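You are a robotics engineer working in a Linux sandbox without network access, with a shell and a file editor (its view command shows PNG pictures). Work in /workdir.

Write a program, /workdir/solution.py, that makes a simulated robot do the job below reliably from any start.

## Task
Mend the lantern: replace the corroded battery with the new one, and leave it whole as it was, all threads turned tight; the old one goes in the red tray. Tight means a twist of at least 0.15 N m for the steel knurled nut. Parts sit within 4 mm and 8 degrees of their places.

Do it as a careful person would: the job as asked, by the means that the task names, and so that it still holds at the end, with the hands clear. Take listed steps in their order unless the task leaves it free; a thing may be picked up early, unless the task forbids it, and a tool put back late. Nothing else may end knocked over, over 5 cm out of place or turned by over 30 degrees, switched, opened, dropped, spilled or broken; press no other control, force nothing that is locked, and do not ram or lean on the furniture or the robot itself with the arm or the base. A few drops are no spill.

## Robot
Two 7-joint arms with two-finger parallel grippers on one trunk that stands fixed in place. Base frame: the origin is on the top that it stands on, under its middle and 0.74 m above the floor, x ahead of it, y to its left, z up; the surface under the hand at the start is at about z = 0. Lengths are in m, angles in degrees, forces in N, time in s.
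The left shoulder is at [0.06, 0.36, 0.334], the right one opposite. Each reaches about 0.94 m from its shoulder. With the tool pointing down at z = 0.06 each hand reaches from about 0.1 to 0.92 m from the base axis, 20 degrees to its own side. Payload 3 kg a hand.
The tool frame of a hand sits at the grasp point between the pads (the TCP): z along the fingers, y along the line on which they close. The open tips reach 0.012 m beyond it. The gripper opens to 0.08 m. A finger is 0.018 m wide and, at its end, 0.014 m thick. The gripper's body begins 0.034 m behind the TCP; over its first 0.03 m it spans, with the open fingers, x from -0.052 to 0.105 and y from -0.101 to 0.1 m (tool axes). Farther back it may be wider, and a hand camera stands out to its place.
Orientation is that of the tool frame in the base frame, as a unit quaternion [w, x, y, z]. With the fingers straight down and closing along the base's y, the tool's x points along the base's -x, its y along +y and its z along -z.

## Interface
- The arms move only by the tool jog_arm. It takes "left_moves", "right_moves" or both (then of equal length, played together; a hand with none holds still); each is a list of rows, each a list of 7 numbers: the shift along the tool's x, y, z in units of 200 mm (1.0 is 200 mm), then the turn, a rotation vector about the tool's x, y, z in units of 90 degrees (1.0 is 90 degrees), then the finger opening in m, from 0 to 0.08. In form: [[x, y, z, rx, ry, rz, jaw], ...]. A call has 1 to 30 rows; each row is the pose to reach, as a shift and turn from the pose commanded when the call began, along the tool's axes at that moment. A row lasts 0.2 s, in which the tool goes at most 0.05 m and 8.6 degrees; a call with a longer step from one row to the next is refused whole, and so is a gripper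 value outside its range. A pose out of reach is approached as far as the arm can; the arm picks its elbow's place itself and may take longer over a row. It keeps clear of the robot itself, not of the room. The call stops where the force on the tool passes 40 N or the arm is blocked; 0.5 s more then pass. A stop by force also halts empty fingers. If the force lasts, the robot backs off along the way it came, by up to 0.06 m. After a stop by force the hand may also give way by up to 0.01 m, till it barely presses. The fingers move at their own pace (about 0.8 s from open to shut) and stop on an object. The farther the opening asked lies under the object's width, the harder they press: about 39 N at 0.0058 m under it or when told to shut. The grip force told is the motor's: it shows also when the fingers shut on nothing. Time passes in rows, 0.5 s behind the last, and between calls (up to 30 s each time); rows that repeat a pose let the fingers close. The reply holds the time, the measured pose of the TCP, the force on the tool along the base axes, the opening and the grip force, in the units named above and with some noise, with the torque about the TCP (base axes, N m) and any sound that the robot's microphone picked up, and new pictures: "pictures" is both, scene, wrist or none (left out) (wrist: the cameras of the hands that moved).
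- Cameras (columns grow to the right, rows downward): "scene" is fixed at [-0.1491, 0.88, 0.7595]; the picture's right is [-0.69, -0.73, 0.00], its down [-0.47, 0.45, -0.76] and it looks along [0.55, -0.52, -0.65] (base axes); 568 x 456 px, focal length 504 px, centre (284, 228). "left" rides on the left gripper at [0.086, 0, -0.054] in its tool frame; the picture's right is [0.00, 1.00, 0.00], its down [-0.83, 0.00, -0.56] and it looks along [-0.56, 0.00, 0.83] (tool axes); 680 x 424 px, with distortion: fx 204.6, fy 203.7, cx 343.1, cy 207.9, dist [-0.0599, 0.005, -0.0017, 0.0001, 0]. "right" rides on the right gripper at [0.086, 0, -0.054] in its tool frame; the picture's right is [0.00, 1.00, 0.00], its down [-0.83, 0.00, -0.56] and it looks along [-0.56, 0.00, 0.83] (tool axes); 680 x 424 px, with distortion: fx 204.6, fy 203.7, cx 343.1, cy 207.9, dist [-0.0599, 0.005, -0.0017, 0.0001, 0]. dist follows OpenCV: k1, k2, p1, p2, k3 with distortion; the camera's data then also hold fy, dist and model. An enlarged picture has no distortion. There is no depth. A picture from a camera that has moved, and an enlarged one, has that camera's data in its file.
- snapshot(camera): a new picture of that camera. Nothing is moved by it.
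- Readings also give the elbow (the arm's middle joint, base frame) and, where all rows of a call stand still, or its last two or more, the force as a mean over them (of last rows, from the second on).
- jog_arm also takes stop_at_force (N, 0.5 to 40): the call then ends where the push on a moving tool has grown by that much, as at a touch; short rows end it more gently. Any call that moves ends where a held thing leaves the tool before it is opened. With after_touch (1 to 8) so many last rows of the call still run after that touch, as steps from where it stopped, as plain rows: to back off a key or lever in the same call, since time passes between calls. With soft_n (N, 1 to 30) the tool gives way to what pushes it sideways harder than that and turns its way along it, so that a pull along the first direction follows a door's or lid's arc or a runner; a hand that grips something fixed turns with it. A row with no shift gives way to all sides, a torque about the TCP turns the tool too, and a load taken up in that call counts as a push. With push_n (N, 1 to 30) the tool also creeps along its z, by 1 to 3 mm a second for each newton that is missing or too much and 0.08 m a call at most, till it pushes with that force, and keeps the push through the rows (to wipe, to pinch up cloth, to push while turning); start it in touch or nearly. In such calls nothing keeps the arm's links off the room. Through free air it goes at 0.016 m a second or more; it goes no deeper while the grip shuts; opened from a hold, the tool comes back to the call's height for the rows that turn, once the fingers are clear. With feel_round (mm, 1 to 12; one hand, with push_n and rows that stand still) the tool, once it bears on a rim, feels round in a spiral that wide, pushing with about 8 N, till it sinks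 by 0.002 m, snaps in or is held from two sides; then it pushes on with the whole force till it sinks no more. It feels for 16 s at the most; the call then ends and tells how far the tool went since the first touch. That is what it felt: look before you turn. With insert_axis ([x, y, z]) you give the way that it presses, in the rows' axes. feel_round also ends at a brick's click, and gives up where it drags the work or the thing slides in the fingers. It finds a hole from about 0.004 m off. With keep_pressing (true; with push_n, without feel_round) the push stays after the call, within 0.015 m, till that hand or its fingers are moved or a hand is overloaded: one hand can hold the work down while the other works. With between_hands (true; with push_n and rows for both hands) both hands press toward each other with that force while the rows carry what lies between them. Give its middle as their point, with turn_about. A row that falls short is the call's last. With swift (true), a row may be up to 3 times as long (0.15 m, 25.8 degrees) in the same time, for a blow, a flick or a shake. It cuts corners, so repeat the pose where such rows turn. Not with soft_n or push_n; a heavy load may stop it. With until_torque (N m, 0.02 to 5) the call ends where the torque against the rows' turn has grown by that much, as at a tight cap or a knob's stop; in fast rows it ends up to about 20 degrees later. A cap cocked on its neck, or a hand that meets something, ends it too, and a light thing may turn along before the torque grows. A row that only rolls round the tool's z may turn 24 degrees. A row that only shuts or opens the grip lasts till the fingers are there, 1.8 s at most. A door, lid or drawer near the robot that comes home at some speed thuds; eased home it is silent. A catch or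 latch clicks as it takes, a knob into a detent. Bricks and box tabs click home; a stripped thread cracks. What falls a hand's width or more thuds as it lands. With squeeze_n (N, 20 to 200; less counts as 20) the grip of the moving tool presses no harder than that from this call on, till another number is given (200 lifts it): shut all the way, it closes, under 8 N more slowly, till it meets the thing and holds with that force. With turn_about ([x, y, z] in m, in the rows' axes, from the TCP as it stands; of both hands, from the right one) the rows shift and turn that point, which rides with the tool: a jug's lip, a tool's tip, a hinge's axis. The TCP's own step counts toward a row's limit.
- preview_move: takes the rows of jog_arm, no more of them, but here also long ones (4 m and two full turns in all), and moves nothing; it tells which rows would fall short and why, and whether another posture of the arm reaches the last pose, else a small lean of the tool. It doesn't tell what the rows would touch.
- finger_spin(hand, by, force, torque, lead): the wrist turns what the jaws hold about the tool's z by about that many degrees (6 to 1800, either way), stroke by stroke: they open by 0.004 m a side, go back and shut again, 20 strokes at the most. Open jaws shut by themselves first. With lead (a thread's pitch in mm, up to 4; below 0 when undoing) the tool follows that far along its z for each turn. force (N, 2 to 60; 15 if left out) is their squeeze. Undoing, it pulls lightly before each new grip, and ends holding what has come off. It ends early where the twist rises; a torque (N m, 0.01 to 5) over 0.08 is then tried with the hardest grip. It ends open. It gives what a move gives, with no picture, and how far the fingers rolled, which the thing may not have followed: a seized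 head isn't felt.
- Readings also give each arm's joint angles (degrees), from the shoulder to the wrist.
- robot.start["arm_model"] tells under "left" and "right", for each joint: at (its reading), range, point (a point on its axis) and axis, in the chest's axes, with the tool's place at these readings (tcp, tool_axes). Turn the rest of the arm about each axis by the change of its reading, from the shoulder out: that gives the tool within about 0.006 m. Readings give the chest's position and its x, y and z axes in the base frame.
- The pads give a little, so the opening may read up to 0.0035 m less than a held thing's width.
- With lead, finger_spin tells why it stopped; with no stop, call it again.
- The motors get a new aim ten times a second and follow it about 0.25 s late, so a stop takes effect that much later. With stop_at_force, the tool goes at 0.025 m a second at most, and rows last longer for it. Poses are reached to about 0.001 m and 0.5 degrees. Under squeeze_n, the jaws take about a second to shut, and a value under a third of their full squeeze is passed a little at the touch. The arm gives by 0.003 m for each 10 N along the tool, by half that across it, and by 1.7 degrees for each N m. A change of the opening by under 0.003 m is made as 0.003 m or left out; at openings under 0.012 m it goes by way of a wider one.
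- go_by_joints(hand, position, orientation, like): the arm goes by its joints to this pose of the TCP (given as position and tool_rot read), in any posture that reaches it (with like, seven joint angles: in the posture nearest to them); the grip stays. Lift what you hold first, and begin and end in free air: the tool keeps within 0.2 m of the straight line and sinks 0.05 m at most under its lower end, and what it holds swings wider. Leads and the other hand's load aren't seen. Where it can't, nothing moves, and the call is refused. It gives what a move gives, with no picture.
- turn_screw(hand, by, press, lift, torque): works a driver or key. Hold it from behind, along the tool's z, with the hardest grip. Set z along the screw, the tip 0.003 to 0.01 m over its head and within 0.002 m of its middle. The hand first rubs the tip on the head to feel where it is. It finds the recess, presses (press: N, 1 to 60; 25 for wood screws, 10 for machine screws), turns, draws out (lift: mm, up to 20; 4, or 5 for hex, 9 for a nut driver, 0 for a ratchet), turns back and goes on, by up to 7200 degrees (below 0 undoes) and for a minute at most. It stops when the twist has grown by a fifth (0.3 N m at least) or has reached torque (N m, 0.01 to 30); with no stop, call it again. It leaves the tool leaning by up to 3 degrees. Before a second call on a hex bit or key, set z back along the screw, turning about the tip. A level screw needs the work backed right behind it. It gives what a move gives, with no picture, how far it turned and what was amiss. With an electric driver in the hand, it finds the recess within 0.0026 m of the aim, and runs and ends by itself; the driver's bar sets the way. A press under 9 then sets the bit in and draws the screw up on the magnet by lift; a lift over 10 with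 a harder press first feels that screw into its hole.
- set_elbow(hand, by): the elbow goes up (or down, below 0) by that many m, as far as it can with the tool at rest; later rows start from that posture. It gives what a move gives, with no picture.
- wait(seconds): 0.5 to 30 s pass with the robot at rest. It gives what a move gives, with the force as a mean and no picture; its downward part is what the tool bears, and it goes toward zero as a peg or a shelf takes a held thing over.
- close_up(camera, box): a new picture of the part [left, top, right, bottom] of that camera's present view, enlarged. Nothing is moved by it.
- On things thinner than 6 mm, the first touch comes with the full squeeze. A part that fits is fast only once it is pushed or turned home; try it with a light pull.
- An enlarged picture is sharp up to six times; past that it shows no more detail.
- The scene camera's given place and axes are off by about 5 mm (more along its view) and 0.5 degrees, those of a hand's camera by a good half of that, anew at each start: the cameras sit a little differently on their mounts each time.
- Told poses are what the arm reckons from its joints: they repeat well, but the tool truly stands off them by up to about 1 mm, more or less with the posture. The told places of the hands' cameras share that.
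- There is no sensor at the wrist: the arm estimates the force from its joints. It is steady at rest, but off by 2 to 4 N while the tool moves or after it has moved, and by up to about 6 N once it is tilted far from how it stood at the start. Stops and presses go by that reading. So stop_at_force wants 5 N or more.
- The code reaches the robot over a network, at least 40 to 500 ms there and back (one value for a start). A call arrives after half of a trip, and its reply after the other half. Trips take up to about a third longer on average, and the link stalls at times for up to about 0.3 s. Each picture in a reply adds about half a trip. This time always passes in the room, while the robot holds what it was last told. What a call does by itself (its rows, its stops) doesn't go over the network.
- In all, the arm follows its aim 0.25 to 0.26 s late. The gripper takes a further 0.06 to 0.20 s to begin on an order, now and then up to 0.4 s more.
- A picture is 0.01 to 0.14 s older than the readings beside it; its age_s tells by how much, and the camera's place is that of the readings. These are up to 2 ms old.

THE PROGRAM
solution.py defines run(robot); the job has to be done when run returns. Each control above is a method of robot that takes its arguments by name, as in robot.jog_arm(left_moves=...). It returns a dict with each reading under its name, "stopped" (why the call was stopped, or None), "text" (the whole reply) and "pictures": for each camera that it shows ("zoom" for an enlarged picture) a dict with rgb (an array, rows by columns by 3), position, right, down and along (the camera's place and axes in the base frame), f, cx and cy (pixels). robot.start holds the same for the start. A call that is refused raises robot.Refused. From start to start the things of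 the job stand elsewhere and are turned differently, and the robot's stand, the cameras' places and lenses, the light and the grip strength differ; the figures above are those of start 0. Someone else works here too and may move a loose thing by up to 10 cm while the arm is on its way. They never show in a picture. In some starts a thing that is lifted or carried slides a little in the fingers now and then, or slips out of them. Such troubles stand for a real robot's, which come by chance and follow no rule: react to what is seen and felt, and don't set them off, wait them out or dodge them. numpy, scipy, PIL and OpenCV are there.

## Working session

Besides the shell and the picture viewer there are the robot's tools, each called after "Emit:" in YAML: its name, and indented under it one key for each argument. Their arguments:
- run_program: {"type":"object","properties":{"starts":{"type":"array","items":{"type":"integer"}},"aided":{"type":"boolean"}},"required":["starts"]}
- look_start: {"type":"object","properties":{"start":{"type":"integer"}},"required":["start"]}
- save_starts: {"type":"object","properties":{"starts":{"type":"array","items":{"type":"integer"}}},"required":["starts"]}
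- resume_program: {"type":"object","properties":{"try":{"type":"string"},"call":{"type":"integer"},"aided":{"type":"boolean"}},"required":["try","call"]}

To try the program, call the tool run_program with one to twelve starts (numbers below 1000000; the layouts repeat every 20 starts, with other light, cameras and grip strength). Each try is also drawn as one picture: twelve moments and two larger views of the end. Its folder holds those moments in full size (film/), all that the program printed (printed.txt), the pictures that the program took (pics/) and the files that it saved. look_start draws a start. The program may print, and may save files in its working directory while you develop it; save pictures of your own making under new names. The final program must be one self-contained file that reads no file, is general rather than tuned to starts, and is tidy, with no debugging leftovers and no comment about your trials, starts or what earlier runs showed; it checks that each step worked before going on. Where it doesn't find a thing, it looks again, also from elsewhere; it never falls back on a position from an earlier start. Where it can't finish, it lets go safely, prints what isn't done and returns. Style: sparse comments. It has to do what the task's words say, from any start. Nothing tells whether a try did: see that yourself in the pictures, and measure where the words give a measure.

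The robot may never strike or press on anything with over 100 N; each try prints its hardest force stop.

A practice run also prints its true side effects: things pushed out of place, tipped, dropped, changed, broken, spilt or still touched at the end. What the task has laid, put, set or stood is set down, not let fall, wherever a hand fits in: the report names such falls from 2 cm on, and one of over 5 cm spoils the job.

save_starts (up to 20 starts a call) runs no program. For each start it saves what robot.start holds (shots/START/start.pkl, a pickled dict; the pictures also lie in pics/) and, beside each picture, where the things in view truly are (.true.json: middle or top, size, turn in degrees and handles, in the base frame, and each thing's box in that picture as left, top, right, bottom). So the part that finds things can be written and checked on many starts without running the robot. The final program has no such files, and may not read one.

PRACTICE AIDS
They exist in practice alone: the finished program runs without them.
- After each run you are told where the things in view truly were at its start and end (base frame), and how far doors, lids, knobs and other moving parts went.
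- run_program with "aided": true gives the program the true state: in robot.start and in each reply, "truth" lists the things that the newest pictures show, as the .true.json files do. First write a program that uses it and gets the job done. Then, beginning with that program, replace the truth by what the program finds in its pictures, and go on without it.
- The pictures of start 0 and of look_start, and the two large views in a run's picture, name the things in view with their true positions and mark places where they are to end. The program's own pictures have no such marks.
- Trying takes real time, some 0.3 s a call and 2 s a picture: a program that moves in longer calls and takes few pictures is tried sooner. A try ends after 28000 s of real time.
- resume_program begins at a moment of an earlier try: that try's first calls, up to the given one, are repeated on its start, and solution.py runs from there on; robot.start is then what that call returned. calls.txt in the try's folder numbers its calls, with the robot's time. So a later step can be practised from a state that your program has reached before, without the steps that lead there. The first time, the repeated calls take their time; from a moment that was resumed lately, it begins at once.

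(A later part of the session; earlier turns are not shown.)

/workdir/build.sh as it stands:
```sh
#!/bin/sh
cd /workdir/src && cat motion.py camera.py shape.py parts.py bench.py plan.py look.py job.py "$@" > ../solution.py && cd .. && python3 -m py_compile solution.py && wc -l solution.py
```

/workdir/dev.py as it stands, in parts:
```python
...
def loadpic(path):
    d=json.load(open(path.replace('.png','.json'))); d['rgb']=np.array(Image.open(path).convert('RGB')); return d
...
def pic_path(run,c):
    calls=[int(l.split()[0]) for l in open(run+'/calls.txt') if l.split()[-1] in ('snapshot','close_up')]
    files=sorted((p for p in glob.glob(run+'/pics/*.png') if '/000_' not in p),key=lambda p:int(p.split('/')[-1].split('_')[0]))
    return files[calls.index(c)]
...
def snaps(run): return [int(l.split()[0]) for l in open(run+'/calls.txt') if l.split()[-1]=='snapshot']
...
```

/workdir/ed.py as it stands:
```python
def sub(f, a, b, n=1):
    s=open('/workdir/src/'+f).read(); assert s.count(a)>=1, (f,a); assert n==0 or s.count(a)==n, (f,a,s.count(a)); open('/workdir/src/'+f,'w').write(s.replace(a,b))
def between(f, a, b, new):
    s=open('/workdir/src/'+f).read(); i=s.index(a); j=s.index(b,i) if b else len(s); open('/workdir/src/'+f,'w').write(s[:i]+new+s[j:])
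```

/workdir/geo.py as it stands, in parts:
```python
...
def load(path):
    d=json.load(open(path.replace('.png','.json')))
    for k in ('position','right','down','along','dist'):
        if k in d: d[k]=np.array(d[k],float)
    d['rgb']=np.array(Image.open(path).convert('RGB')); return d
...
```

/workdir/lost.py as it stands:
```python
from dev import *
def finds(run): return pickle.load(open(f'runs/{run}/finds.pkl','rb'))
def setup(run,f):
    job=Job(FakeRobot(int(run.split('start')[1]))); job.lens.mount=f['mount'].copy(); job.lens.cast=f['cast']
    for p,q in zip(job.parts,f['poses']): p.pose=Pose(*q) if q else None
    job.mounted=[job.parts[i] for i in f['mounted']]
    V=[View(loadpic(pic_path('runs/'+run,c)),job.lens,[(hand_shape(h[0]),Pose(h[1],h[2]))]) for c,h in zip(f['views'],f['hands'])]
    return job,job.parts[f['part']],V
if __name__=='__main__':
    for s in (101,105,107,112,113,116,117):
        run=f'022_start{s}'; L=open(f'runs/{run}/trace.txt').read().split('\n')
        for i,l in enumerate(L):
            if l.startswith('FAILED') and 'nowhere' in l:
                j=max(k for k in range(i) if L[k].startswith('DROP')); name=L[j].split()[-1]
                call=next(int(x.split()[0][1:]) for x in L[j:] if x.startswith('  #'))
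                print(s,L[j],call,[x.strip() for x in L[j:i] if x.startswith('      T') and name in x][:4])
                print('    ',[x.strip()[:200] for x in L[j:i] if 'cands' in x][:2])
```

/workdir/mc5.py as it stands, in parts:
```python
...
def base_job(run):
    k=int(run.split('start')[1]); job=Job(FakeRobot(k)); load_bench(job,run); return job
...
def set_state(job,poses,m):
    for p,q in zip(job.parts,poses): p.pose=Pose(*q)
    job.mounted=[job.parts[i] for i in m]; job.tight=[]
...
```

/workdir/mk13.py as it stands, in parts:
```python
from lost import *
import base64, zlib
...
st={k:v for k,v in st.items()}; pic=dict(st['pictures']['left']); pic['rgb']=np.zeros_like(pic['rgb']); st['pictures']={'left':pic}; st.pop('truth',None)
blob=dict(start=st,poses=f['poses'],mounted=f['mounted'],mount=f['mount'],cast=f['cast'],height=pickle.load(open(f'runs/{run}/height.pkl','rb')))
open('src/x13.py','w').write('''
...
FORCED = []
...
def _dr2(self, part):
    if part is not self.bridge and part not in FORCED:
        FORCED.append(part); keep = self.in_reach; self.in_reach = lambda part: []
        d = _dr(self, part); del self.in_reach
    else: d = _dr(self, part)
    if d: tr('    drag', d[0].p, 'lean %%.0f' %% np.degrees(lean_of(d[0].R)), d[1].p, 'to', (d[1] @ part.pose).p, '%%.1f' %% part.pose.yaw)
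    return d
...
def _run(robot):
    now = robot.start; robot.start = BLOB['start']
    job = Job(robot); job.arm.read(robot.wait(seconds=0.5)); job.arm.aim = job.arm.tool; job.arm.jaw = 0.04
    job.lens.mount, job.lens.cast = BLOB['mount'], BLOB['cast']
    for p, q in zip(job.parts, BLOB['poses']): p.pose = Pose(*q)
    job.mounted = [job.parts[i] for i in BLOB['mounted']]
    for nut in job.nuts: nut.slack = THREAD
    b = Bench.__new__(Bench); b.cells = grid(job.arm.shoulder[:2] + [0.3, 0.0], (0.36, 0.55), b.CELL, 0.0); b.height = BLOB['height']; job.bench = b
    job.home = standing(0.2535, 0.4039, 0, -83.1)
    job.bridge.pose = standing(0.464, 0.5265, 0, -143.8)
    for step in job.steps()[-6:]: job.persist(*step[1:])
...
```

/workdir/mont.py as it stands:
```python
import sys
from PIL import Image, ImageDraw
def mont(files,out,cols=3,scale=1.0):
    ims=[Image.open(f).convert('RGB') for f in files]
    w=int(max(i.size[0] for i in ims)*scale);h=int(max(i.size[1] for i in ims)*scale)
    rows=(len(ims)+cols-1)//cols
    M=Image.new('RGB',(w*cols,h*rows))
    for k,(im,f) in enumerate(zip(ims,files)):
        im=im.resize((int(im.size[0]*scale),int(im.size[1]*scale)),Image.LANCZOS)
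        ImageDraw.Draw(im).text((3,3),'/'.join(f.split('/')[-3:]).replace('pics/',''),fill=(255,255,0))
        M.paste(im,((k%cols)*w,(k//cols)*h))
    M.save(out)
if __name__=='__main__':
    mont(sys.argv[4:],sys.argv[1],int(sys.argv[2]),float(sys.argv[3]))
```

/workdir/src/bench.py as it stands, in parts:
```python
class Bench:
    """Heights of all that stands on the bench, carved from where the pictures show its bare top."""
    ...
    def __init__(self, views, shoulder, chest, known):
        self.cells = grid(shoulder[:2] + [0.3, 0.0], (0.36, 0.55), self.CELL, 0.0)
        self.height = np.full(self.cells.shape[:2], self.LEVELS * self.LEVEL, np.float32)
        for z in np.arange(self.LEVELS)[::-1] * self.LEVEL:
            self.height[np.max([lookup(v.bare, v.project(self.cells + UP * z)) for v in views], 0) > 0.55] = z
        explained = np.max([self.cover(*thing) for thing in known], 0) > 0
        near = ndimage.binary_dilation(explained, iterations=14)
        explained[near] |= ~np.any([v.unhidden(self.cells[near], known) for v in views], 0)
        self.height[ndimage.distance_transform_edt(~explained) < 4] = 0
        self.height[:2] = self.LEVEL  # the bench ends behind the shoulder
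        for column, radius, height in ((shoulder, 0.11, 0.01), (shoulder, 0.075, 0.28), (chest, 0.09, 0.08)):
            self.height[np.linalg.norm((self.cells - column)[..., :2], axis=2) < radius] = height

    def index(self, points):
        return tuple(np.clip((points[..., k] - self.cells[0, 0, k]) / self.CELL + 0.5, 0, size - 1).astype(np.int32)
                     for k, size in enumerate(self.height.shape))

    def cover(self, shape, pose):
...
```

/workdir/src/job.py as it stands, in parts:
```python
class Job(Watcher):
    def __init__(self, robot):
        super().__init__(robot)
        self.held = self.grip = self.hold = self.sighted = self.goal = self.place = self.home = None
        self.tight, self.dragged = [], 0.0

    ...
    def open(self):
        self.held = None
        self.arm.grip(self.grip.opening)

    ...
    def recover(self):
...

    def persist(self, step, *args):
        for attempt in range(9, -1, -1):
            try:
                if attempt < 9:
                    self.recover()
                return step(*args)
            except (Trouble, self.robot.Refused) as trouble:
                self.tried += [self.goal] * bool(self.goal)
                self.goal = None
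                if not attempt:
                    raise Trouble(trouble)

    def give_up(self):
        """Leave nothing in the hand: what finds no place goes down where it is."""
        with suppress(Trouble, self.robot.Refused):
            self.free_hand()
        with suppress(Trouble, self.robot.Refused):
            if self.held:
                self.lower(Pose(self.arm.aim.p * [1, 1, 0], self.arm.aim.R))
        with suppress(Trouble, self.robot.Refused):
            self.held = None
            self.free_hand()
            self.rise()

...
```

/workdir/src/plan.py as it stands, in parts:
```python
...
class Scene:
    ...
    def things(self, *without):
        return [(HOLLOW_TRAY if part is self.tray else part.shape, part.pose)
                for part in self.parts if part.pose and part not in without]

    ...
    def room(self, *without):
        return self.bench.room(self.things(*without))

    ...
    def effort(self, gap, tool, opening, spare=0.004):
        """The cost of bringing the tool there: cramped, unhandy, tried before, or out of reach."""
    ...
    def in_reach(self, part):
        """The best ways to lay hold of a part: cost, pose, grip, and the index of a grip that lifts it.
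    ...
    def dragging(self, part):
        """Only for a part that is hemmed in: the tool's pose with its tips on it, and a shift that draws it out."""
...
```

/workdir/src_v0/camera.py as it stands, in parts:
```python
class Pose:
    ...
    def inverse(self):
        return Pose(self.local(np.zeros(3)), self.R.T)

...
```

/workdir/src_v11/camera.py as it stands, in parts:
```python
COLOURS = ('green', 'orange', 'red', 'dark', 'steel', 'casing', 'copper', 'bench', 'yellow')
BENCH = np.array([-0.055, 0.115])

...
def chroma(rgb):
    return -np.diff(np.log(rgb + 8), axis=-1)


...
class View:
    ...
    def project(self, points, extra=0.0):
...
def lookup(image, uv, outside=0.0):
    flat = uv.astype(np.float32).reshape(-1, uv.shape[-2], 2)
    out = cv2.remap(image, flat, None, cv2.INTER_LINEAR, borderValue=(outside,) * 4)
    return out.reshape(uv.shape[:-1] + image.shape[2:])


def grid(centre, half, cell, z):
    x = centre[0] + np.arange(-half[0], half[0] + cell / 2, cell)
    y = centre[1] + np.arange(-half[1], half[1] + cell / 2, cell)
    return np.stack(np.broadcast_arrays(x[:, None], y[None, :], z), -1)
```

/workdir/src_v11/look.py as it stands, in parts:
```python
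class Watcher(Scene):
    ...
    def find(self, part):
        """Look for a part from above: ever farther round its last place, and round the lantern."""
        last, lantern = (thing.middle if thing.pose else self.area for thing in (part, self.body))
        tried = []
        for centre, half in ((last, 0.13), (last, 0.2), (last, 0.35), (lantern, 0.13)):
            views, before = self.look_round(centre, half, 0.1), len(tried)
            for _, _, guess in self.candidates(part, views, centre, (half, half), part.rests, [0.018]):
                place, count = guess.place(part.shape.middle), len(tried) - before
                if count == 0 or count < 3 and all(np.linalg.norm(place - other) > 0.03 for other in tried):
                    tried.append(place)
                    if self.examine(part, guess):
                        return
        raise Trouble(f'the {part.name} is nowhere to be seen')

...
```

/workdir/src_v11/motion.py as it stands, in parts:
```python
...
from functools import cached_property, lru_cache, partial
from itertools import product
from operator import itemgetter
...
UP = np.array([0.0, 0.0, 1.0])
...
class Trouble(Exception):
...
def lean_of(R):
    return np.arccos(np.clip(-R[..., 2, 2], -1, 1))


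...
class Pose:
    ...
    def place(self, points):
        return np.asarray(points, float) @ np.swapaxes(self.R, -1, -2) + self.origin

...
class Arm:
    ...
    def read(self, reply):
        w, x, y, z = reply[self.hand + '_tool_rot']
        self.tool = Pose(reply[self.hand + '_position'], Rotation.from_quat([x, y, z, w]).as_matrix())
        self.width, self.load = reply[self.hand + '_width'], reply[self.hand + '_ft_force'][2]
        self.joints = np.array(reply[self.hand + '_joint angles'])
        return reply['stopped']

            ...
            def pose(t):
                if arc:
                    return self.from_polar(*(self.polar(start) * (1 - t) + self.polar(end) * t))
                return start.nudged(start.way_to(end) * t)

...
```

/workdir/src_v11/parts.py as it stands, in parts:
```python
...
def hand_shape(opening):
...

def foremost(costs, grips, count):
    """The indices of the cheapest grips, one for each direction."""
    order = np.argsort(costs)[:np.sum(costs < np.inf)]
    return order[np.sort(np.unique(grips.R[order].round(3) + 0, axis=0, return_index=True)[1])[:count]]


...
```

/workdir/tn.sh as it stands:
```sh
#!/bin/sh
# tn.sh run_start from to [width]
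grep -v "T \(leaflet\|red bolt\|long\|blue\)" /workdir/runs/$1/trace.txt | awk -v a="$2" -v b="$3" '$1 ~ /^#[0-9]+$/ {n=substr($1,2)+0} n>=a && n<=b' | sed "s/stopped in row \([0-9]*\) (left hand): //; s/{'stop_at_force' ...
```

```bash
cd /workdir && ./tn.sh 047_start281 195 270 170 | grep -vE "close_up|jog" | head -50; ls runs/049_start281/pics/*.png | sed 's|.*/||' | sort -n | sed -n 55,75p | tr '\n' ' '; head -3 runs/049_start281/calls.txt
```

```text
  #195 snapshot 
    parking [0.3899 0.6898 0.    ] rest 0 tip 0 lean 0 cz 0.0 effort 0.00 0.6s
SET_DOWN t382
!! Trouble the held thing left the tool; the commanded pose is now the measured one
RECOVER t388
FREE_HAND t388
FIND nut t391
    cands nut half 0.13 2.7s [0.31 0.53 r1 [379 807  11]] [0.23 0.43 r1 [380 805  11]] [0.21 0.48 r0 [379 804   7]] [0.20 0.54 r0 [377 804  25]]
EXAMINE nut t400
    cands nut half 0.025 3.1s [0.14 0.26 r1 [380 810  11]] [0.14 0.33 r2 [379 805  17]] [0.13 0.34 r2 [379 809   7]] [0.12 0.35 r2 [378 819  20]]
EXAMINE nut t418
    cands nut half 0.025 2.1s [0.10 0.22 r1 [482 779  11]] [0.09 0.23 r0 [486 778   7]] [0.09 0.20 r0 [488 780  17]] [0.09 0.21 r2 [486 775   7]]
EXAMINE nut t438
    cands nut half 0.025 1.5s [0.10 0.29 r1 [522 582  11]] [0.09 0.33 r1 [529 571  11]] [0.09 0.20 r2 [525 556   7]] [0.09 0.32 r1 [530 579  11]]
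    cands nut half 0.2 6.7s [0.44 0.74 r1 [378 840  11]] [0.41 0.72 r1 [379 805  11]] [0.40 0.70 r1 [381 806  11]] [0.27 0.61 r0 [377 840   7]]
EXAMINE nut t477
    cands nut half 0.025 4.1s [0.17 0.33 r1 [379 834  11]] [0.16 0.37 r2 [378 841   7]] [0.16 0.39 r1 [382 838  23]] [0.16 0.36 r2 [378 838  17]]
EXAMINE nut t498
    cands nut half 0.025 1.4s [0.13 0.29 r1 [526 559  11]] [0.12 0.24 r1 [523 560  11]] [0.09 0.30 r1 [530 569  11]] [0.08 0.27 r1 [529 571  11]]
EXAMINE nut t521
    cands nut half 0.025 2.0s [0.13 0.29 r1 [537 618  11]] [0.13 0.28 r1 [539 619  21]] [0.11 0.26 r1 [540 620  23]] [0.11 0.22 r2 [534 617   7]]
    cands nut half 0.35 11.3s [0.22 0.65 r2 [379 839  25]] [0.15 0.55 r2 [ 53 449   7]] [0.15 0.56 r0 [375 843  25]] [0.14 0.50 r0 [ 78 446   7]]
EXAMINE nut t558
    cands nut half 0.025 3.3s [0.19 0.34 r1 [377 841  11]] [0.19 0.41 r2 [379 838  17]] [0.17 0.38 r2 [378 842   7]] [0.17 0.44 r1 [382 838  26]]
EXAMINE nut t583
724_zoom.png 726_zoom.png 729_zoom.png 732_left.png 739_zoom.png 744_zoom.png 747_zoom.png 749_zoom.png 752_zoom.png 754_zoom.png 756_zoom.png 762_zoom.png 764_zoom.png 766_zoom.png 769_zoom.png 771_zoom.png 773_zoom.png 779_zoom.png 781_zoom.png 784_zoom.png 787_zoom.png 1 4.0 s jog_arm
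2 5.7 s jog_arm
3 5.8 s snapshot
```

```bash
cd /workdir && ./tn.sh 047_start281 262 300 170 | grep -vE "close_up|jog" | head -14; python3 - <<'E'
import glob
from mont import mont
run='runs/049_start281'
calls=[int(l.split()[0]) for l in open(run+'/calls.txt') if l.split()[-1] in ('snapshot','close_up') and int(l.split()[0])>467]
files=sorted((p for p in glob.glob(run+'/pics/*.png') if '/000_' not in p),key=lambda p:int(p.split('/')[-1].split('_')[0]))
print(len(calls),len(files))
off=len(files)-len(calls)
mont([files[calls.index(467+c)+off] for c in (197,219)],'v/a.png',2,0.8)
E
```

```text
    cands nut half 0.025 3.3s [0.19 0.34 r1 [377 841  11]] [0.19 0.41 r2 [379 838  17]] [0.17 0.38 r2 [378 842   7]] [0.17 0.44 r1 [382 838  26]]
EXAMINE nut t583
    cands nut half 0.025 1.7s [0.08 0.24 r1 [ 66 446  11]] [0.07 0.23 r1 [ 61 449  11]] [0.07 0.20 r1 [ 57 449  11]] [0.06 0.22 r0 [ 60 445   7]]
EXAMINE nut t602
    cands nut half 0.025 0.9s [0.04 0.16 r1 [ -9 796  11]] [0.03 0.12 r0 [ -8 791   7]] [0.03 0.11 r1 [ -8 804  11]] [0.03 0.11 r1 [ -7 799  11]]
    cands nut half 0.13 0.6s [0.09 0.43 r2 [318 544 138]] [0.07 0.37 r0 [359 470 138]] [0.04 0.24 r2 [375 472 138]]
EXAMINE nut t641
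    cands nut half 0.025 0.4s [0.06 0.29 r2 [318 548 138]] [0.05 0.29 r0 [318 548 138]]
EXAMINE nut t656
    cands nut half 0.025 0.4s [0.05 0.30 r0 [360 466 138]] [0.05 0.25 r2 [369 478 138]]
!! Trouble the nut is nowhere to be seen
RECOVER t674
FREE_HAND t674
726 727
```

View /workdir/v/a.png

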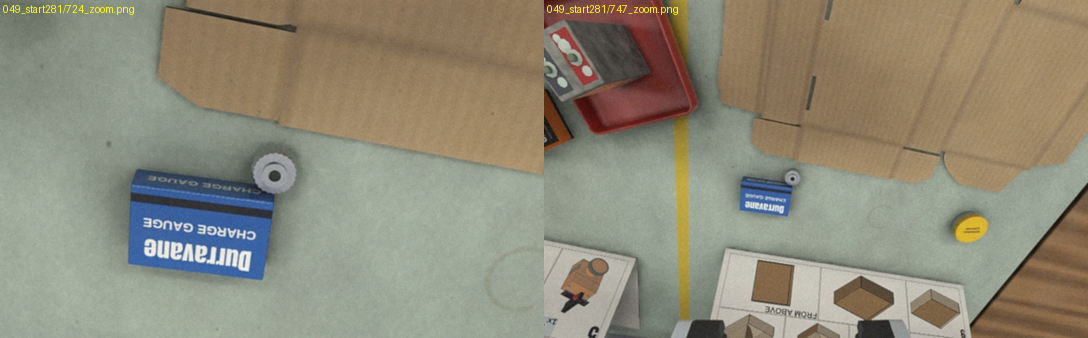

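```bash
cd /workdir && cat > t51.py <<'E'
from mc5 import *
run='047_start281'
F=finds(run); f=[f for f in F if f['call']==467][0]
job=base_job(run); job.arm=Arm(type('R',(),{'start':pickle.load(open('shots/281/start.pkl','rb'))})(),'left'); b=job.bench; b.cells=grid(job.arm.shoulder[:2] + [0.3, 0.0], (0.36, 0.55), b.CELL, 0.0)
set_state(job,f['poses'],f['mounted'])
print(job.arm.shoulder,[n.pose.p for n in job.nuts]); nut=max(job.nuts,key=lambda n:n.pose.p[1])
print([(g['call'],g['half'][0],g['centre'].round(2).tolist()) for g in F])
def carve(views):
    for z in np.arange(b.LEVELS)[::-1]*b.LEVEL:
        b.height[(np.max([lookup(v.bare, v.project(b.cells + UP * z)) for v in views], 0) > 0.55)&(b.height>z)] = z
def show():
    h=np.max([b.height,*[b.cover(*t) for t in job.things(nut)]],0)
    img=cv2.applyColorMap((np.sqrt(h/0.28)*255).astype(np.uint8),cv2.COLORMAP_JET); img[h==0]=255; img[b.cover(nut.shape,nut.pose)>0]=(255,0,255)
    print([(round(float(c),2),round(float(np.degrees(lean_of((p@g).R))))) for c,p,g,k in job.in_reach(nut)], job.dragging(nut))
    return cv2.resize(img[::-1,::-1],None,fx=2.5,fy=2.5,interpolation=0)
I=[show()]
for g in F:
    if np.linalg.norm((g['centre']-nut.middle)[:2])<0.02 and g['half'][0]<0.03: carve(setup(run,g)[2]); print('used',g['call'])
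I.append(show())
cv2.imwrite('v/a.png',np.hstack(I))
E
./build.sh && python3 t51.py
```

```text
1727 solution.py
[0.0599 0.3598 0.3342] [array([0.4494, 0.6403, 0.    ]), array([0.3332, 0.8519, 0.014 ])]
[(11, 0.2, [0.26, 0.41, 0.0]), (11, 0.2, [0.26, 0.41, 0.0]), (11, 0.2, [0.26, 0.41, 0.0]), (207, 0.13, [0.39, 0.69, 0.13]), (213, 0.025, [0.38, 0.81, 0.01]), (220, 0.025, [0.48, 0.78, 0.01]), (227, 0.025, [0.52, 0.59, 0.02]), (233, 0.2, [0.39, 0.69, 0.13]), (239, 0.025, [0.38, 0.84, 0.01]), (246, 0.025, [0.53, 0.56, 0.01]), (253, 0.025, [0.54, 0.62, 0.01]), (259, 0.35, [0.39, 0.69, 0.13]), (265, 0.025, [0.38, 0.84, 0.02]), (271, 0.025, [0.05, 0.45, 0.01]), (278, 0.025, [0.02, 0.8, 0.03]), (285, 0.13, [0.32, 0.49, 0.07]), (291, 0.025, [0.32, 0.54, 0.14]), (298, 0.025, [0.36, 0.47, 0.14]), (307, 0.13, [0.39, 0.69, 0.13]), (313, 0.025, [0.38, 0.81, 0.01]), (321, 0.025, [0.48, 0.78, 0.01]), (328, 0.025, [0.52, 0.58, 0.02]), (334, 0.2, [0.39, 0.69, 0.13]), (340, 0.025, [0.38, 0.84, 0.01]), (347, 0.025, [0.53, 0.55, 0.01]), (353, 0.025, [0.33, 0.85, 0.02]), (429, 0.025, [0.41, 0.4, 0.05]), (460, 0.13, [0.42, 0.57, 0.01]), (467, 0.025, [0.46, 0.53, 0.01]), (501, 0.13, [0.46, 0.53, 0.01]), (508, 0.025, [0.46, 0.53, 0.01]), (518, 0.13, [0.46, 0.53, 0.01]), (525, 0.025, [0.46, 0.53, 0.01]), (535, 0.13, [0.46, 0.53, 0.01]), (542, 0.025, [0.46, 0.53, 0.01]), (552, 0.13, [0.46, 0.53, 0.01]), (559, 0.025, [0.46, 0.53, 0.01]), (569, 0.13, [0.46, 0.53, 0.01]), (576, 0.025, [0.46, 0.53, 0.01])]
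[] ()
used 353
[] ()
```

View /workdir/v/a.png

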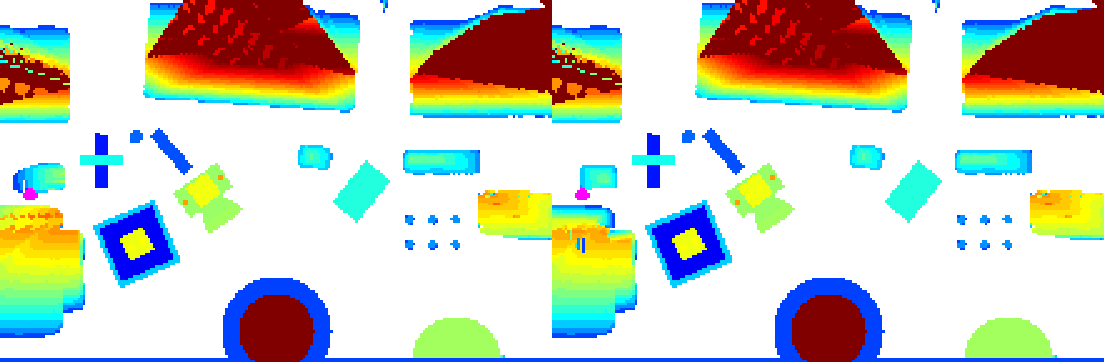

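```bash
cd /workdir && python3 - <<'E'
import json,glob,collections,pickle,numpy as np,cv2
C=collections.defaultdict(list)
for k in range(20):
    seen=set()
    for f in glob.glob(f'shots/{k}/pics/*.true.json'):
        d=json.load(open(f)); d=d['things'] if isinstance(d,dict) and 'things' in d else d
        for t in d:
            if t['name'] not in seen: seen.add(t['name']); C[t['name']].append((k,t.get('size')))
for n,v in C.items(): print(n,len(v),v[0][1])
I=[]
runs={}
for d in sorted(glob.glob('runs/04[2367]_start*')): runs[int(d.split('start')[1])%20]=d
for k in range(20):
    h=pickle.load(open(runs[k]+'/height.pkl','rb'))
    img=cv2.applyColorMap((np.sqrt(h/0.28)*255).astype(np.uint8),cv2.COLORMAP_JET); img[h==0]=255; img=img[::-1,::-1].copy(); img[0]=0; img[:,0]=0
    cv2.putText(img,str(k),(150,135),0,0.5,(0,0,0)); I.append(img)
cv2.imwrite('v/a.png',np.vstack([np.hstack(I[k:k+5]) for k in range(0,20,5)]))
from mont import mont
mont([f'shots/{k}/pics/000_left.png' for k in range(20)],'v/b.png',4,0.5)
E
```

```text
orange lantern 20 [0.104, 0.104, 0.147]
new battery 20 [0.047, 0.047, 0.106]
lantern hood 20 [0.106, 0.058, 0.047]
lantern handle 20 [0.104, 0.084, 0.044]
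steel knurled nut 20 [0.022, 0.022, 0.014]
scrap tray 20 [0.124, 0.124]
leaflet 20 [0.42, 0.193, 0.265]
long valve cover 20 [0.147, 0.044, 0.015]
red tray 19 [0.13, 0.13, 0.03]
refilled battery 13 [0.15, 0.087, 0.115]
rubber valve cap 15 [0.014, 0.014, 0.011]
red bolt carton 17 [0.055, 0.036, 0.019]
blue gauge carton 1 [0.07, 0.045, 0.02]
flat brown box right front ear 1 None
flat brown box left front ear 1 None
flat brown box inner wall 1 None
flat brown box wall top 1 None
```

View /workdir/v/a.png

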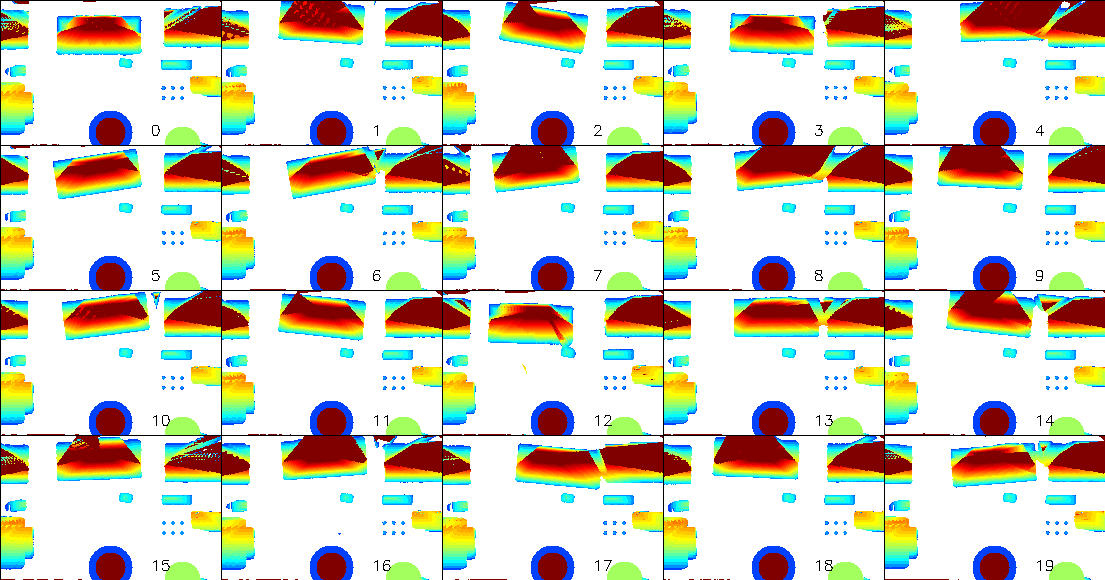

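View /workdir/v/b.png

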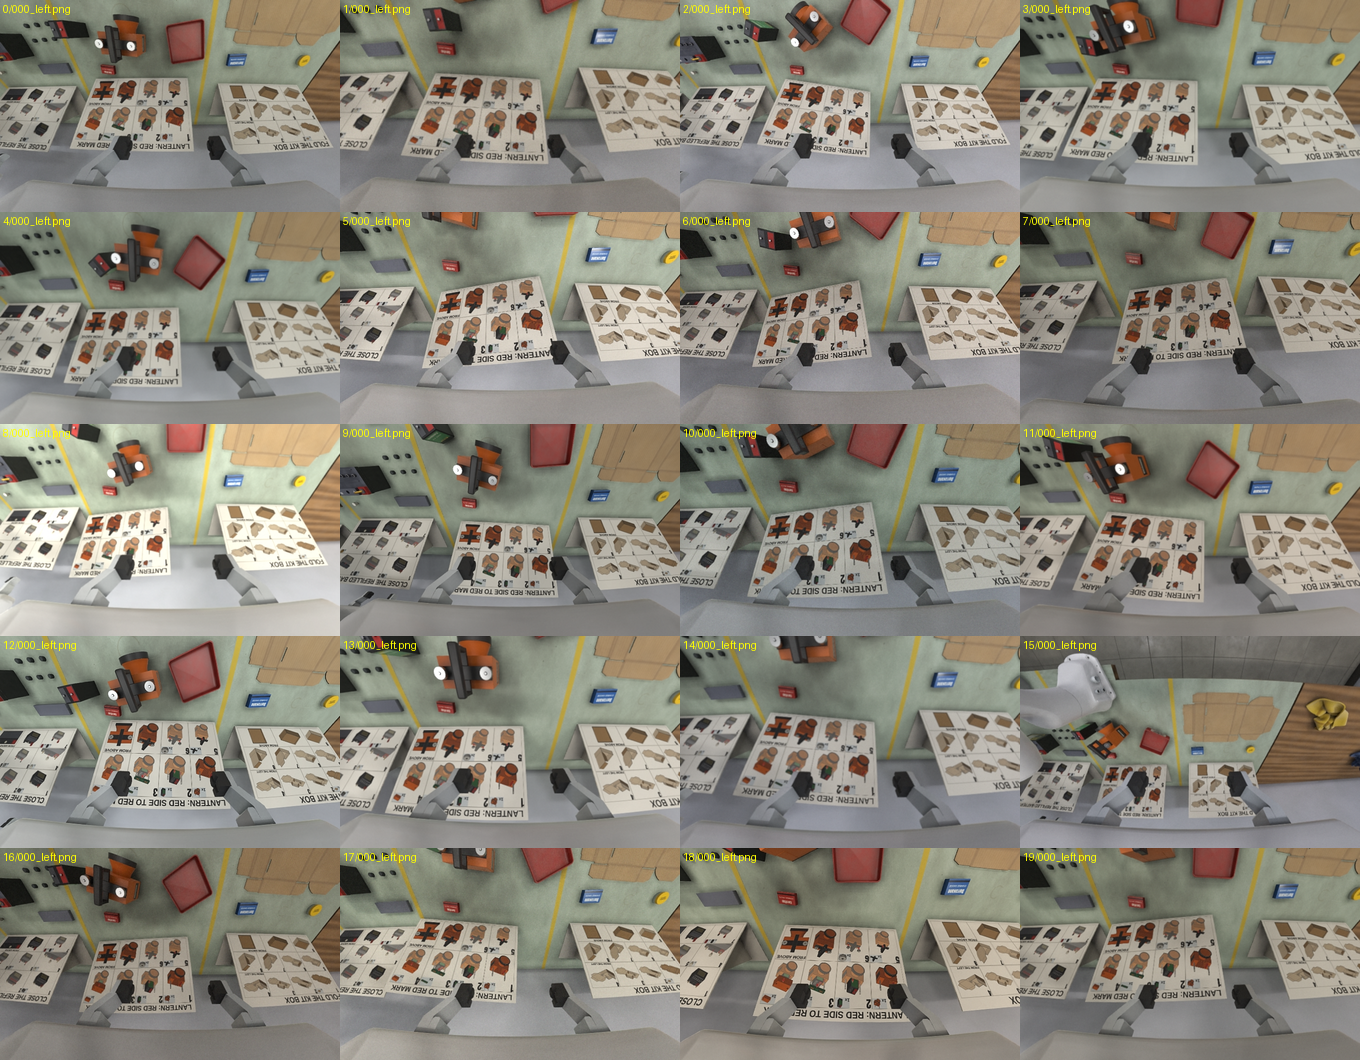

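```bash
cd /workdir && sed -n 60,101p src/camera.py; cat > t52.py <<'E'
from mc5 import *
R=[d[5:] for k in ('042','043','046','047') for d in sorted(glob.glob(f'runs/{k}_start*'))]
def one(run):
    f=finds(run)[2]; job=base_job(run); job.lens.mount=f['mount'].copy(); job.lens.cast=f['cast']
    V=[View(loadpic(pic_path('runs/'+run,c)),job.lens) for c in snaps('runs/'+run)[:5]]
    b=job.bench; card=grid(np.array([0.17,0.89,0]),(0.06,0.03),0.005,0.0).reshape(-1,3)
    leaf=b.cells[(b.height>0.1)&(b.cells[...,0]>0.45)&(b.cells[...,0]<0.65)]
    def col(P): 
        c=np.concatenate([lookup(np.dstack([chroma(v.smooth)-job.lens.cast,v.smooth.mean(2)]).astype(np.float32),v.project(P),np.nan) for v in V]); return c[np.isfinite(c).all(1)]
    return run,np.percentile(col(card),[10,50,90],axis=0),np.percentile(col(leaf),[50,70],axis=0)
if __name__=='__main__':
    O=Pool(2).map(one,R); np.set_printoptions(precision=2,suppress=True,linewidth=200)
    A=np.array([o[1] for o in O]); B=np.array([o[2] for o in O])
    for k,n in enumerate(('rg','gb','lev')):
        print(n,'card p10',np.percentile(A[:,0,k],[0,10,50,100]),'med',np.percentile(A[:,1,k],[0,10,50,100]),'p90',np.percentile(A[:,2,k],[0,50,90,100]),'| leaf med',np.percentile(B[:,0,k],[0,50,100]),'p70',np.percentile(B[:,1,k],[0,50,100]))
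E
python3 t52.py
```

```text
    def depth_of_colour(self, points):
        """The share of the points that look black or green."""
        level = self.smooth.mean(2)
        black = ramp(level / np.average(level, weights=self.colours[-2] + 1e-6), 0.6, 0.4)
        return lookup(np.maximum(black, self.colours[0]), self.project(points)).mean()

    def camera(self, extra=0.0):
        d = self.lens.mount + extra
        return self.told @ Pose(d[:3], spin(d[3:]))

    def project(self, points, extra=0.0):
        q = self.camera(extra).local(points)
        depth = np.maximum(q[..., 2], 1e-4)
        x, y = q[..., 0] / depth, q[..., 1] / depth
        k1, k2, p1, p2, k3 = self.dist
        r = np.minimum(x * x + y * y, 9.0)
        gain = 1 + r * (k1 + r * (k2 + r * k3))
        uv = np.stack([x * gain + 2 * p1 * x * y + p2 * (r + 2 * x * x),
                       y * gain + p1 * (r + 2 * y * y) + 2 * p2 * x * y], -1)
        return np.clip(uv * self.focal + self.centre, -1e4, 1e4)

    def inside(self, uv, margin=2):
        return np.all((uv > margin) & (uv < self.size - 1 - margin), -1)

    def unhidden(self, points, things):
        eye, seen = self.camera().p, np.ones(len(points), bool)
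        for shape, pose in [*things, *self.hidden_by]:
            seen &= ~shape.hides(pose.local(points), pose.local(eye))
        return seen


def lookup(image, uv, outside=0.0):
    flat = uv.astype(np.float32).reshape(-1, uv.shape[-2], 2)
    out = cv2.remap(image, flat, None, cv2.INTER_LINEAR, borderValue=(outside,) * 4)
    return out.reshape(uv.shape[:-1] + image.shape[2:])


def grid(centre, half, cell, z):
    x = centre[0] + np.arange(-half[0], half[0] + cell / 2, cell)
    y = centre[1] + np.arange(-half[1], half[1] + cell / 2, cell)
    return np.stack(np.broadcast_arrays(x[:, None], y[None, :], z), -1)
rg card p10 [0.13 0.14 0.14 0.15] med [0.14 0.14 0.15 0.16] p90 [0.14 0.16 0.16 0.16] | leaf med [0.   0.01 0.02] p70 [0.01 0.02 0.03]
gb card p10 [0.26 0.27 0.27 0.28] med [0.28 0.28 0.28 0.29] p90 [0.28 0.29 0.3  0.3 ] | leaf med [0.05 0.06 0.07] p70 [0.06 0.07 0.09]
lev card p10 [ 88.3  103.62 116.42 143.88] med [ 98.41 115.16 125.01 151.78] p90 [102.98 132.48 143.42 165.05] | leaf med [ 87.05 110.59 146.2 ] p70 [121.61 153.85 190.94]
```

```bash
cd /workdir && python3 - <<'E'
from ed import *
sub('camera.py','BENCH = np.array([-0.055, 0.115])','BENCH, CARDBOARD = np.array([-0.055, 0.115]), np.array([0.15, 0.28])')
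sub('bench.py','''        for z in np.arange(self.LEVELS)[::-1] * self.LEVEL:
            self.height[np.max([lookup(v.bare, v.project(self.cells + UP * z)) for v in views], 0) > 0.55] = z
''','''        self.carve(views)
        tints = [lookup(chroma(v.smooth), v.project(self.cells)) - v.lens.cast for v in views]
        flat = ndimage.binary_opening(np.sum(np.linalg.norm(tints - CARDBOARD, axis=-1) < 0.06, 0) > 2, iterations=2)
        self.height[ndimage.binary_dilation(flat, iterations=4) & (self.height > 0)] = 0.003
''')
sub('bench.py','''    def index(self, points):''','''    def carve(self, views, below=np.inf):
        cells = self.height < below
        for z in np.arange(self.LEVELS) * self.LEVEL:
            bare = np.max([lookup(v.bare, v.project(self.cells + UP * z)) for v in views], 0) > 0.55
            self.height[cells & bare & (self.height > z)] = z

    def index(self, points):''')
E
./build.sh; cat > t53.py <<'E'
from mc5 import *
R=[d[5:] for k in ('042','043','046','047') for d in sorted(glob.glob(f'runs/{k}_start*'))]
def resurvey(run):
    f=finds(run)[2]; job=base_job(run)
    F=[g for g in pickle.load(open(f'runs/{run}/fits.pkl','rb')) if g['by']=='fit_lantern'][0]
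    job.lens.mount=F['mount'].copy(); job.lens.cast=f['cast']
    for p,q in zip(job.parts,f['poses']): p.pose=Pose(*q) if q else None
    job.tray.pose=Pose(*F['others'][-1][1:])
    V=[]
    for c in snaps('runs/'+run)[:5]:
        v=View(loadpic(pic_path('runs/'+run,c)),job.lens); v.hidden_by=[(hand_shape(0.08),v.told@job.eye.inverse())]; V.append(v)
    old=job.bench.height; job.bench=Bench(V,job.arm.shoulder,job.robot.start['chest position'],job.things())
    return job,old
def one(run):
    job,old=resurvey(run); return old,job.bench.height
def col(h):
    img=cv2.applyColorMap((np.sqrt(h/0.28)*255).astype(np.uint8),cv2.COLORMAP_JET); img[h==0]=255; img=img[::-1,::-1].copy(); img[0]=0; img[:,0]=0; return img
if __name__=='__main__':
    O=Pool(2).map(one,R)
    for r,(a,b) in zip(R,O):
        d=np.isclose(b,0.003); i,j=np.nonzero(d); print(r[-3:],d.sum(),(i.min(),i.max(),j.min()) if len(i) else '',end=' | ')
    I=[col(b)[:,:75] for a,b in O]
    while len(I)%16: I.append(0*I[0])
    cv2.imwrite('v/a.png',np.vstack([np.hstack(I[k:k+16]) for k in range(0,len(I),16)]))
E
python3 t53.py | sed 's/np.int64//g'
```

```text
1735 solution.py
221 1566 ((10), (62), (187)) | 222 1579 ((10), (63), (187)) | 223 1573 ((11), (63), (187)) | 224 1581 ((10), (63), (187)) | 225 1593 ((10), (62), (187)) | 226 1581 ((10), (62), (187)) | 227 1565 ((10), (62), (187)) | 228 1586 ((10), (63), (187)) | 229 1552 ((10), (62), (187)) | 235 1592 ((10), (63), (187)) | 238 1568 ((10), (63), (187)) | 239 1576 ((10), (63), (187)) | 230 1582 ((10), (62), (187)) | 231 1575 ((10), (63), (187)) | 232 1584 ((10), (63), (187)) | 233 1594 ((10), (62), (187)) | 234 1570 ((10), (63), (187)) | 236 1589 ((10), (62), (187)) | 237 1575 ((10), (63), (187)) | 240 1575 ((10), (63), (187)) | 242 1574 ((10), (62),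 (187)) | 258 1564 ((10), (63), (187)) | 260 1580 ((10), (62), (187)) | 261 1573 ((10), (63), (187)) | 262 1582 ((10), (62), (187)) | 263 1579 ((11), (63), (187)) | 264 1581 ((11), (63), (187)) | 265 1582 ((10), (62), (187)) | 266 1582 ((10), (62), (187)) | 267 1583 ((10), (62), (187)) | 268 1577 ((10), (62), (187)) | 269 1575 ((10), (62), (187)) | 270 1579 ((10), (63), (187)) | 271 1571 ((10), (62), (187)) | 272 1568 ((10), (62), (187)) | 273 1569 ((10), (62), (187)) | 274 1568 ((10), (63), (187)) | 275 1583 ((10), (63), (187)) | 276 1582 ((10), (62), (187)) | 277 1574 ((10), (62), (187)) | 278 1581 ((10), (62), (187)) | 279 1578 ((11), (63), (187)) | 281 1581 ((10), (62), (187)) | 284 1575 ((10), (63), (187)) | 288 1580 ((10), (63), (187)) | 290 1576 ((10), (62), (187)) | 
```

View /workdir/v/a.png

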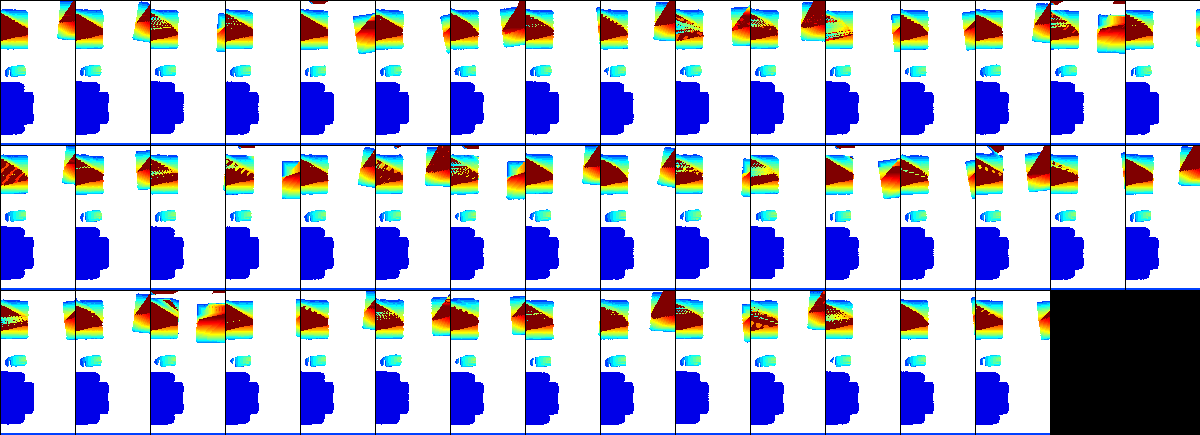

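```bash
cd /workdir && cat > t54.py <<'E'
from t53 import *
run='047_start281'
job,old=resurvey(run); b=job.bench
F=finds(run); f=[f for f in F if f['call']==467][0]; set_state(job,f['poses'],f['mounted']); nut=job.nuts[1]
def show():
    d=job.dragging(nut); gap=job.room(nut)
    print([(round(float(job.effort(gap,p@g,g.opening)),2),round(float(np.degrees(lean_of((p@g).R))))) for c,p,g,k in job.in_reach(nut)], d and (d[0].p,np.degrees(lean_of(d[0].R)),d[1].p,job.effort(gap,d[0],0.0)))
    i,j=b.index(nut.middle); print((b.height[i-6:i+16,j-18:j+8][::-1,::-1]*100+0.7).astype(int))
np.set_printoptions(linewidth=200)
show()
b.carve(setup(run,[g for g in F if g['call']==353][0])[2],0.1); show()
E
python3 t54.py
```

```text
[(6.76, 0), (6.76, 0), (6.76, 10), (6.76, 10)] ()
[[0 0 0 0 0 0 0 0 0 0 0 0 0 0 0 0 0 0 0 0 0 0 0 0 0 0]
 [0 0 0 0 0 0 0 0 0 0 0 0 0 0 0 0 0 0 0 0 0 0 0 0 0 0]
 [0 0 0 0 0 0 0 0 0 0 0 0 0 0 0 0 0 0 0 0 0 0 0 0 0 0]
 [0 0 0 0 0 0 0 0 0 0 2 2 2 2 3 3 3 3 3 0 0 0 0 0 0 0]
 [0 0 0 0 0 0 0 3 3 3 4 4 4 4 4 4 4 4 5 5 0 0 0 0 0 0]
 [0 0 0 0 2 3 3 3 4 4 4 5 5 5 5 6 6 6 6 6 6 0 0 0 0 0]
 [0 0 1 2 2 3 3 3 4 4 4 5 5 6 6 6 7 7 7 7 8 0 0 0 0 0]
 [0 1 2 2 2 3 3 3 4 4 5 5 5 6 6 6 7 7 7 8 8 0 0 0 0 0]
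 [1 1 2 2 2 3 3 3 4 4 5 5 5 6 6 6 7 7 7 7 7 0 0 0 0 0]
 [1 1 2 2 2 3 3 3 4 4 5 5 5 6 6 6 6 6 6 6 6 0 0 0 0 0]
 [1 1 2 2 2 2 3 3 4 4 4 5 5 6 6 6 7 7 7 8 8 0 0 0 0 0]
 [1 1 1 2 0 2 3 3 4 4 4 5 5 5 5 5 5 5 5 5 5 0 0 0 0 0]
 [1 1 1 2 0 2 3 3 4 4 4 5 5 5 4 4 4 4 4 4 4 0 0 0 0 0]
 [1 1 1 2 0 1 3 3 4 4 4 5 5 5 6 6 6 4 4 3 0 0 0 0 0 0]
 [0 0 1 1 0 1 3 3 0 3 3 3 3 3 0 0 0 0 0 0 0 0 0 0 0 0]
 [0 0 0 0 0 0 0 0 0 0 0 0 0 0 0 0 0 0 0 0 0 0 0 0 0 0]
 [0 0 0 0 0 0 0 0 0 0 0 0 0 0 0 0 0 0 0 0 0 0 0 0 0 0]
 [0 0 0 0 0 0 0 0 0 0 0 0 0 0 0 0 0 0 0 0 0 0 0 0 0 0]
 [0 0 0 0 0 0 0 0 0 0 0 0 0 0 0 0 0 0 0 0 0 0 0 0 0 0]
 [0 0 0 0 0 0 0 0 0 0 0 0 0 0 0 0 0 0 0 0 0 0 0 0 0 0]
 [1 1 1 1 1 1 1 1 1 1 1 1 1 1 1 0 0 0 0 0 0 0 0 0 0 0]
 [1 1 1 1 1 1 1 1 1 1 1 1 1 1 1 1 1 1 0 0 0 0 0 0 0 0]]
[(6.76, 30), (6.76, 30), (6.76, 40), (6.76, 20), (6.76, 20), (6.76, 50), (6.76, 0), (6.76, 0)] (array([0.328, 0.85 , 0.026]), np.float64(0.0), array([0.0156, 0.0886, 0.    ]), array(6.7563))
[[0 0 0 0 0 0 0 0 0 0 0 0 0 0 0 0 0 0 0 0 0 0 0 0 0 0]
 [0 0 0 0 0 0 0 0 0 0 0 0 0 0 0 0 0 0 0 0 0 0 0 0 0 0]
 [0 0 0 0 0 0 0 0 0 0 0 0 0 0 0 0 0 0 0 0 0 0 0 0 0 0]
 [0 0 0 0 0 0 0 0 0 0 0 0 0 0 0 0 0 0 0 0 0 0 0 0 0 0]
 [0 0 0 0 0 0 0 3 3 3 3 3 3 3 3 3 3 3 3 3 0 0 0 0 0 0]
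 [0 0 0 0 0 0 3 3 4 4 4 4 4 4 4 4 4 4 4 3 2 0 0 0 0 0]
 [0 0 0 0 0 0 3 3 4 4 4 5 5 5 5 5 5 5 5 4 3 0 0 0 0 0]
 [0 0 0 0 0 0 3 3 4 4 5 5 5 5 6 6 6 6 5 4 3 0 0 0 0 0]
 [0 0 0 0 0 0 3 3 4 4 5 5 5 6 6 6 6 6 5 4 3 0 0 0 0 0]
 [0 0 0 0 0 0 3 3 4 4 5 5 5 6 6 6 6 6 5 4 3 0 0 0 0 0]
 [0 0 0 0 0 0 3 3 4 4 4 5 5 6 6 6 7 6 5 4 3 0 0 0 0 0]
 [0 0 0 0 0 0 2 3 4 4 4 5 5 5 5 5 5 5 5 4 3 0 0 0 0 0]
 [0 0 0 0 0 0 2 3 4 4 4 5 5 5 4 4 4 4 4 4 3 0 0 0 0 0]
 [0 0 0 0 0 0 2 3 4 4 4 0 0 0 0 0 0 0 0 0 0 0 0 0 0 0]
 [0 0 0 0 0 0 3 3 0 0 0 0 0 0 0 0 0 0 0 0 0 0 0 0 0 0]
 [0 0 0 0 0 0 0 0 0 0 0 0 0 0 0 0 0 0 0 0 0 0 0 0 0 0]
 [0 0 0 0 0 0 0 0 0 0 0 0 0 0 0 0 0 0 0 0 0 0 0 0 0 0]
 [0 0 0 0 0 0 0 0 0 0 0 0 0 0 0 0 0 0 0 0 0 0 0 0 0 0]
 [0 0 0 0 0 0 0 0 0 0 0 0 0 0 0 0 0 0 0 0 0 0 0 0 0 0]
 [0 0 0 0 0 0 0 0 0 0 0 0 0 0 0 0 0 0 0 0 0 0 0 0 0 0]
 [1 1 1 1 1 1 1 1 1 1 1 1 1 1 1 0 0 0 0 0 0 0 0 0 0 0]
 [1 1 1 1 1 1 1 1 1 1 1 1 1 1 1 1 1 1 0 0 0 0 0 0 0 0]]
```

```bash
cd /workdir && python3 - <<'E'
from ed import *
between('bench.py','    def carve(self, views','    def index(self','')
sub('bench.py','''        self.carve(views)
''','''        for z in np.arange(self.LEVELS)[::-1] * self.LEVEL:
            self.height[np.max([lookup(v.bare, v.project(self.cells + UP * z)) for v in views], 0) > 0.55] = z
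''')
sub('bench.py','        flat = ndimage.binary_opening','        sheet = ndimage.binary_opening')
sub('bench.py','binary_dilation(flat,','binary_dilation(sheet,')
between('job.py','    def persist(self, step, *args):','    def give_up(self):','''    def persist(self, step, *args):
        for attempt in count():
            try:
                if attempt:
                    self.recover()
                return step(*args)
            except (Trouble, self.robot.Refused) as trouble:
                self.tried += [self.goal] * bool(self.goal)
                self.goal, self.patience = None, self.patience - 1
                if attempt == 12 or self.patience <= 0:
                    raise Trouble(trouble)

''')
sub('job.py','self.tight, self.dragged = [], 0.0','self.tight, self.dragged, self.patience = [], 0.0, 40')
sub('motion.py','from itertools import product','from itertools import count, product')
sub('look.py','place, count = guess.place(part.shape.middle), len(tried) - before\n                if count == 0 or count < 3 and','place, looks = guess.place(part.shape.middle), len(tried) - before\n                if looks == 0 or looks < 3 and')
sub('parts.py','def foremost(costs, grips, count):','def foremost(costs, grips, number):')
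sub('parts.py','return_index=True)[1])[:count]]','return_index=True)[1])[:number]]')
E
./build.sh; grep -n "count" solution.py; python3 - <<'E'
s=open('/workdir/mk13.py').read()
s=s.replace("from lost import *","from t53 import *").replace("height=pickle.load(open(f'runs/{run}/height.pkl','rb'))","height=resurvey(run)[0].bench.height").replace("if part is not self.bridge and part not in FORCED:","if False:").replace("job.home =","job.patience = 9; job.home =")
open('/workdir/mk13.py','w').write(s)
E
python3 mk13.py && ./build.sh trace.py x13.py
```

```text
1730 solution.py
3:from itertools import count, product
183:        """Returns whether a touch ended the move. Rows count from the commanded pose, which aim keeps track of."""
334:def spread(a, b, counts):
336:    ends = np.cumsum(counts)
339:    return k, b[k] + (a - b)[k] * ((ends[k] - at) / counts[k])[:, None]
523:    kinds, counts = np.unique(tint, return_counts=True)
528:        spill = lookup(view.colours[kinds[counts.argmax()]], view.project(places[:, None] + beside @ R.T)).mean(1)
529:        inner = np.exp(np.average(np.log(np.array(shares) + 0.05), 0, np.sqrt(counts)))
1689:        for attempt in count():
1859 solution.py
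```

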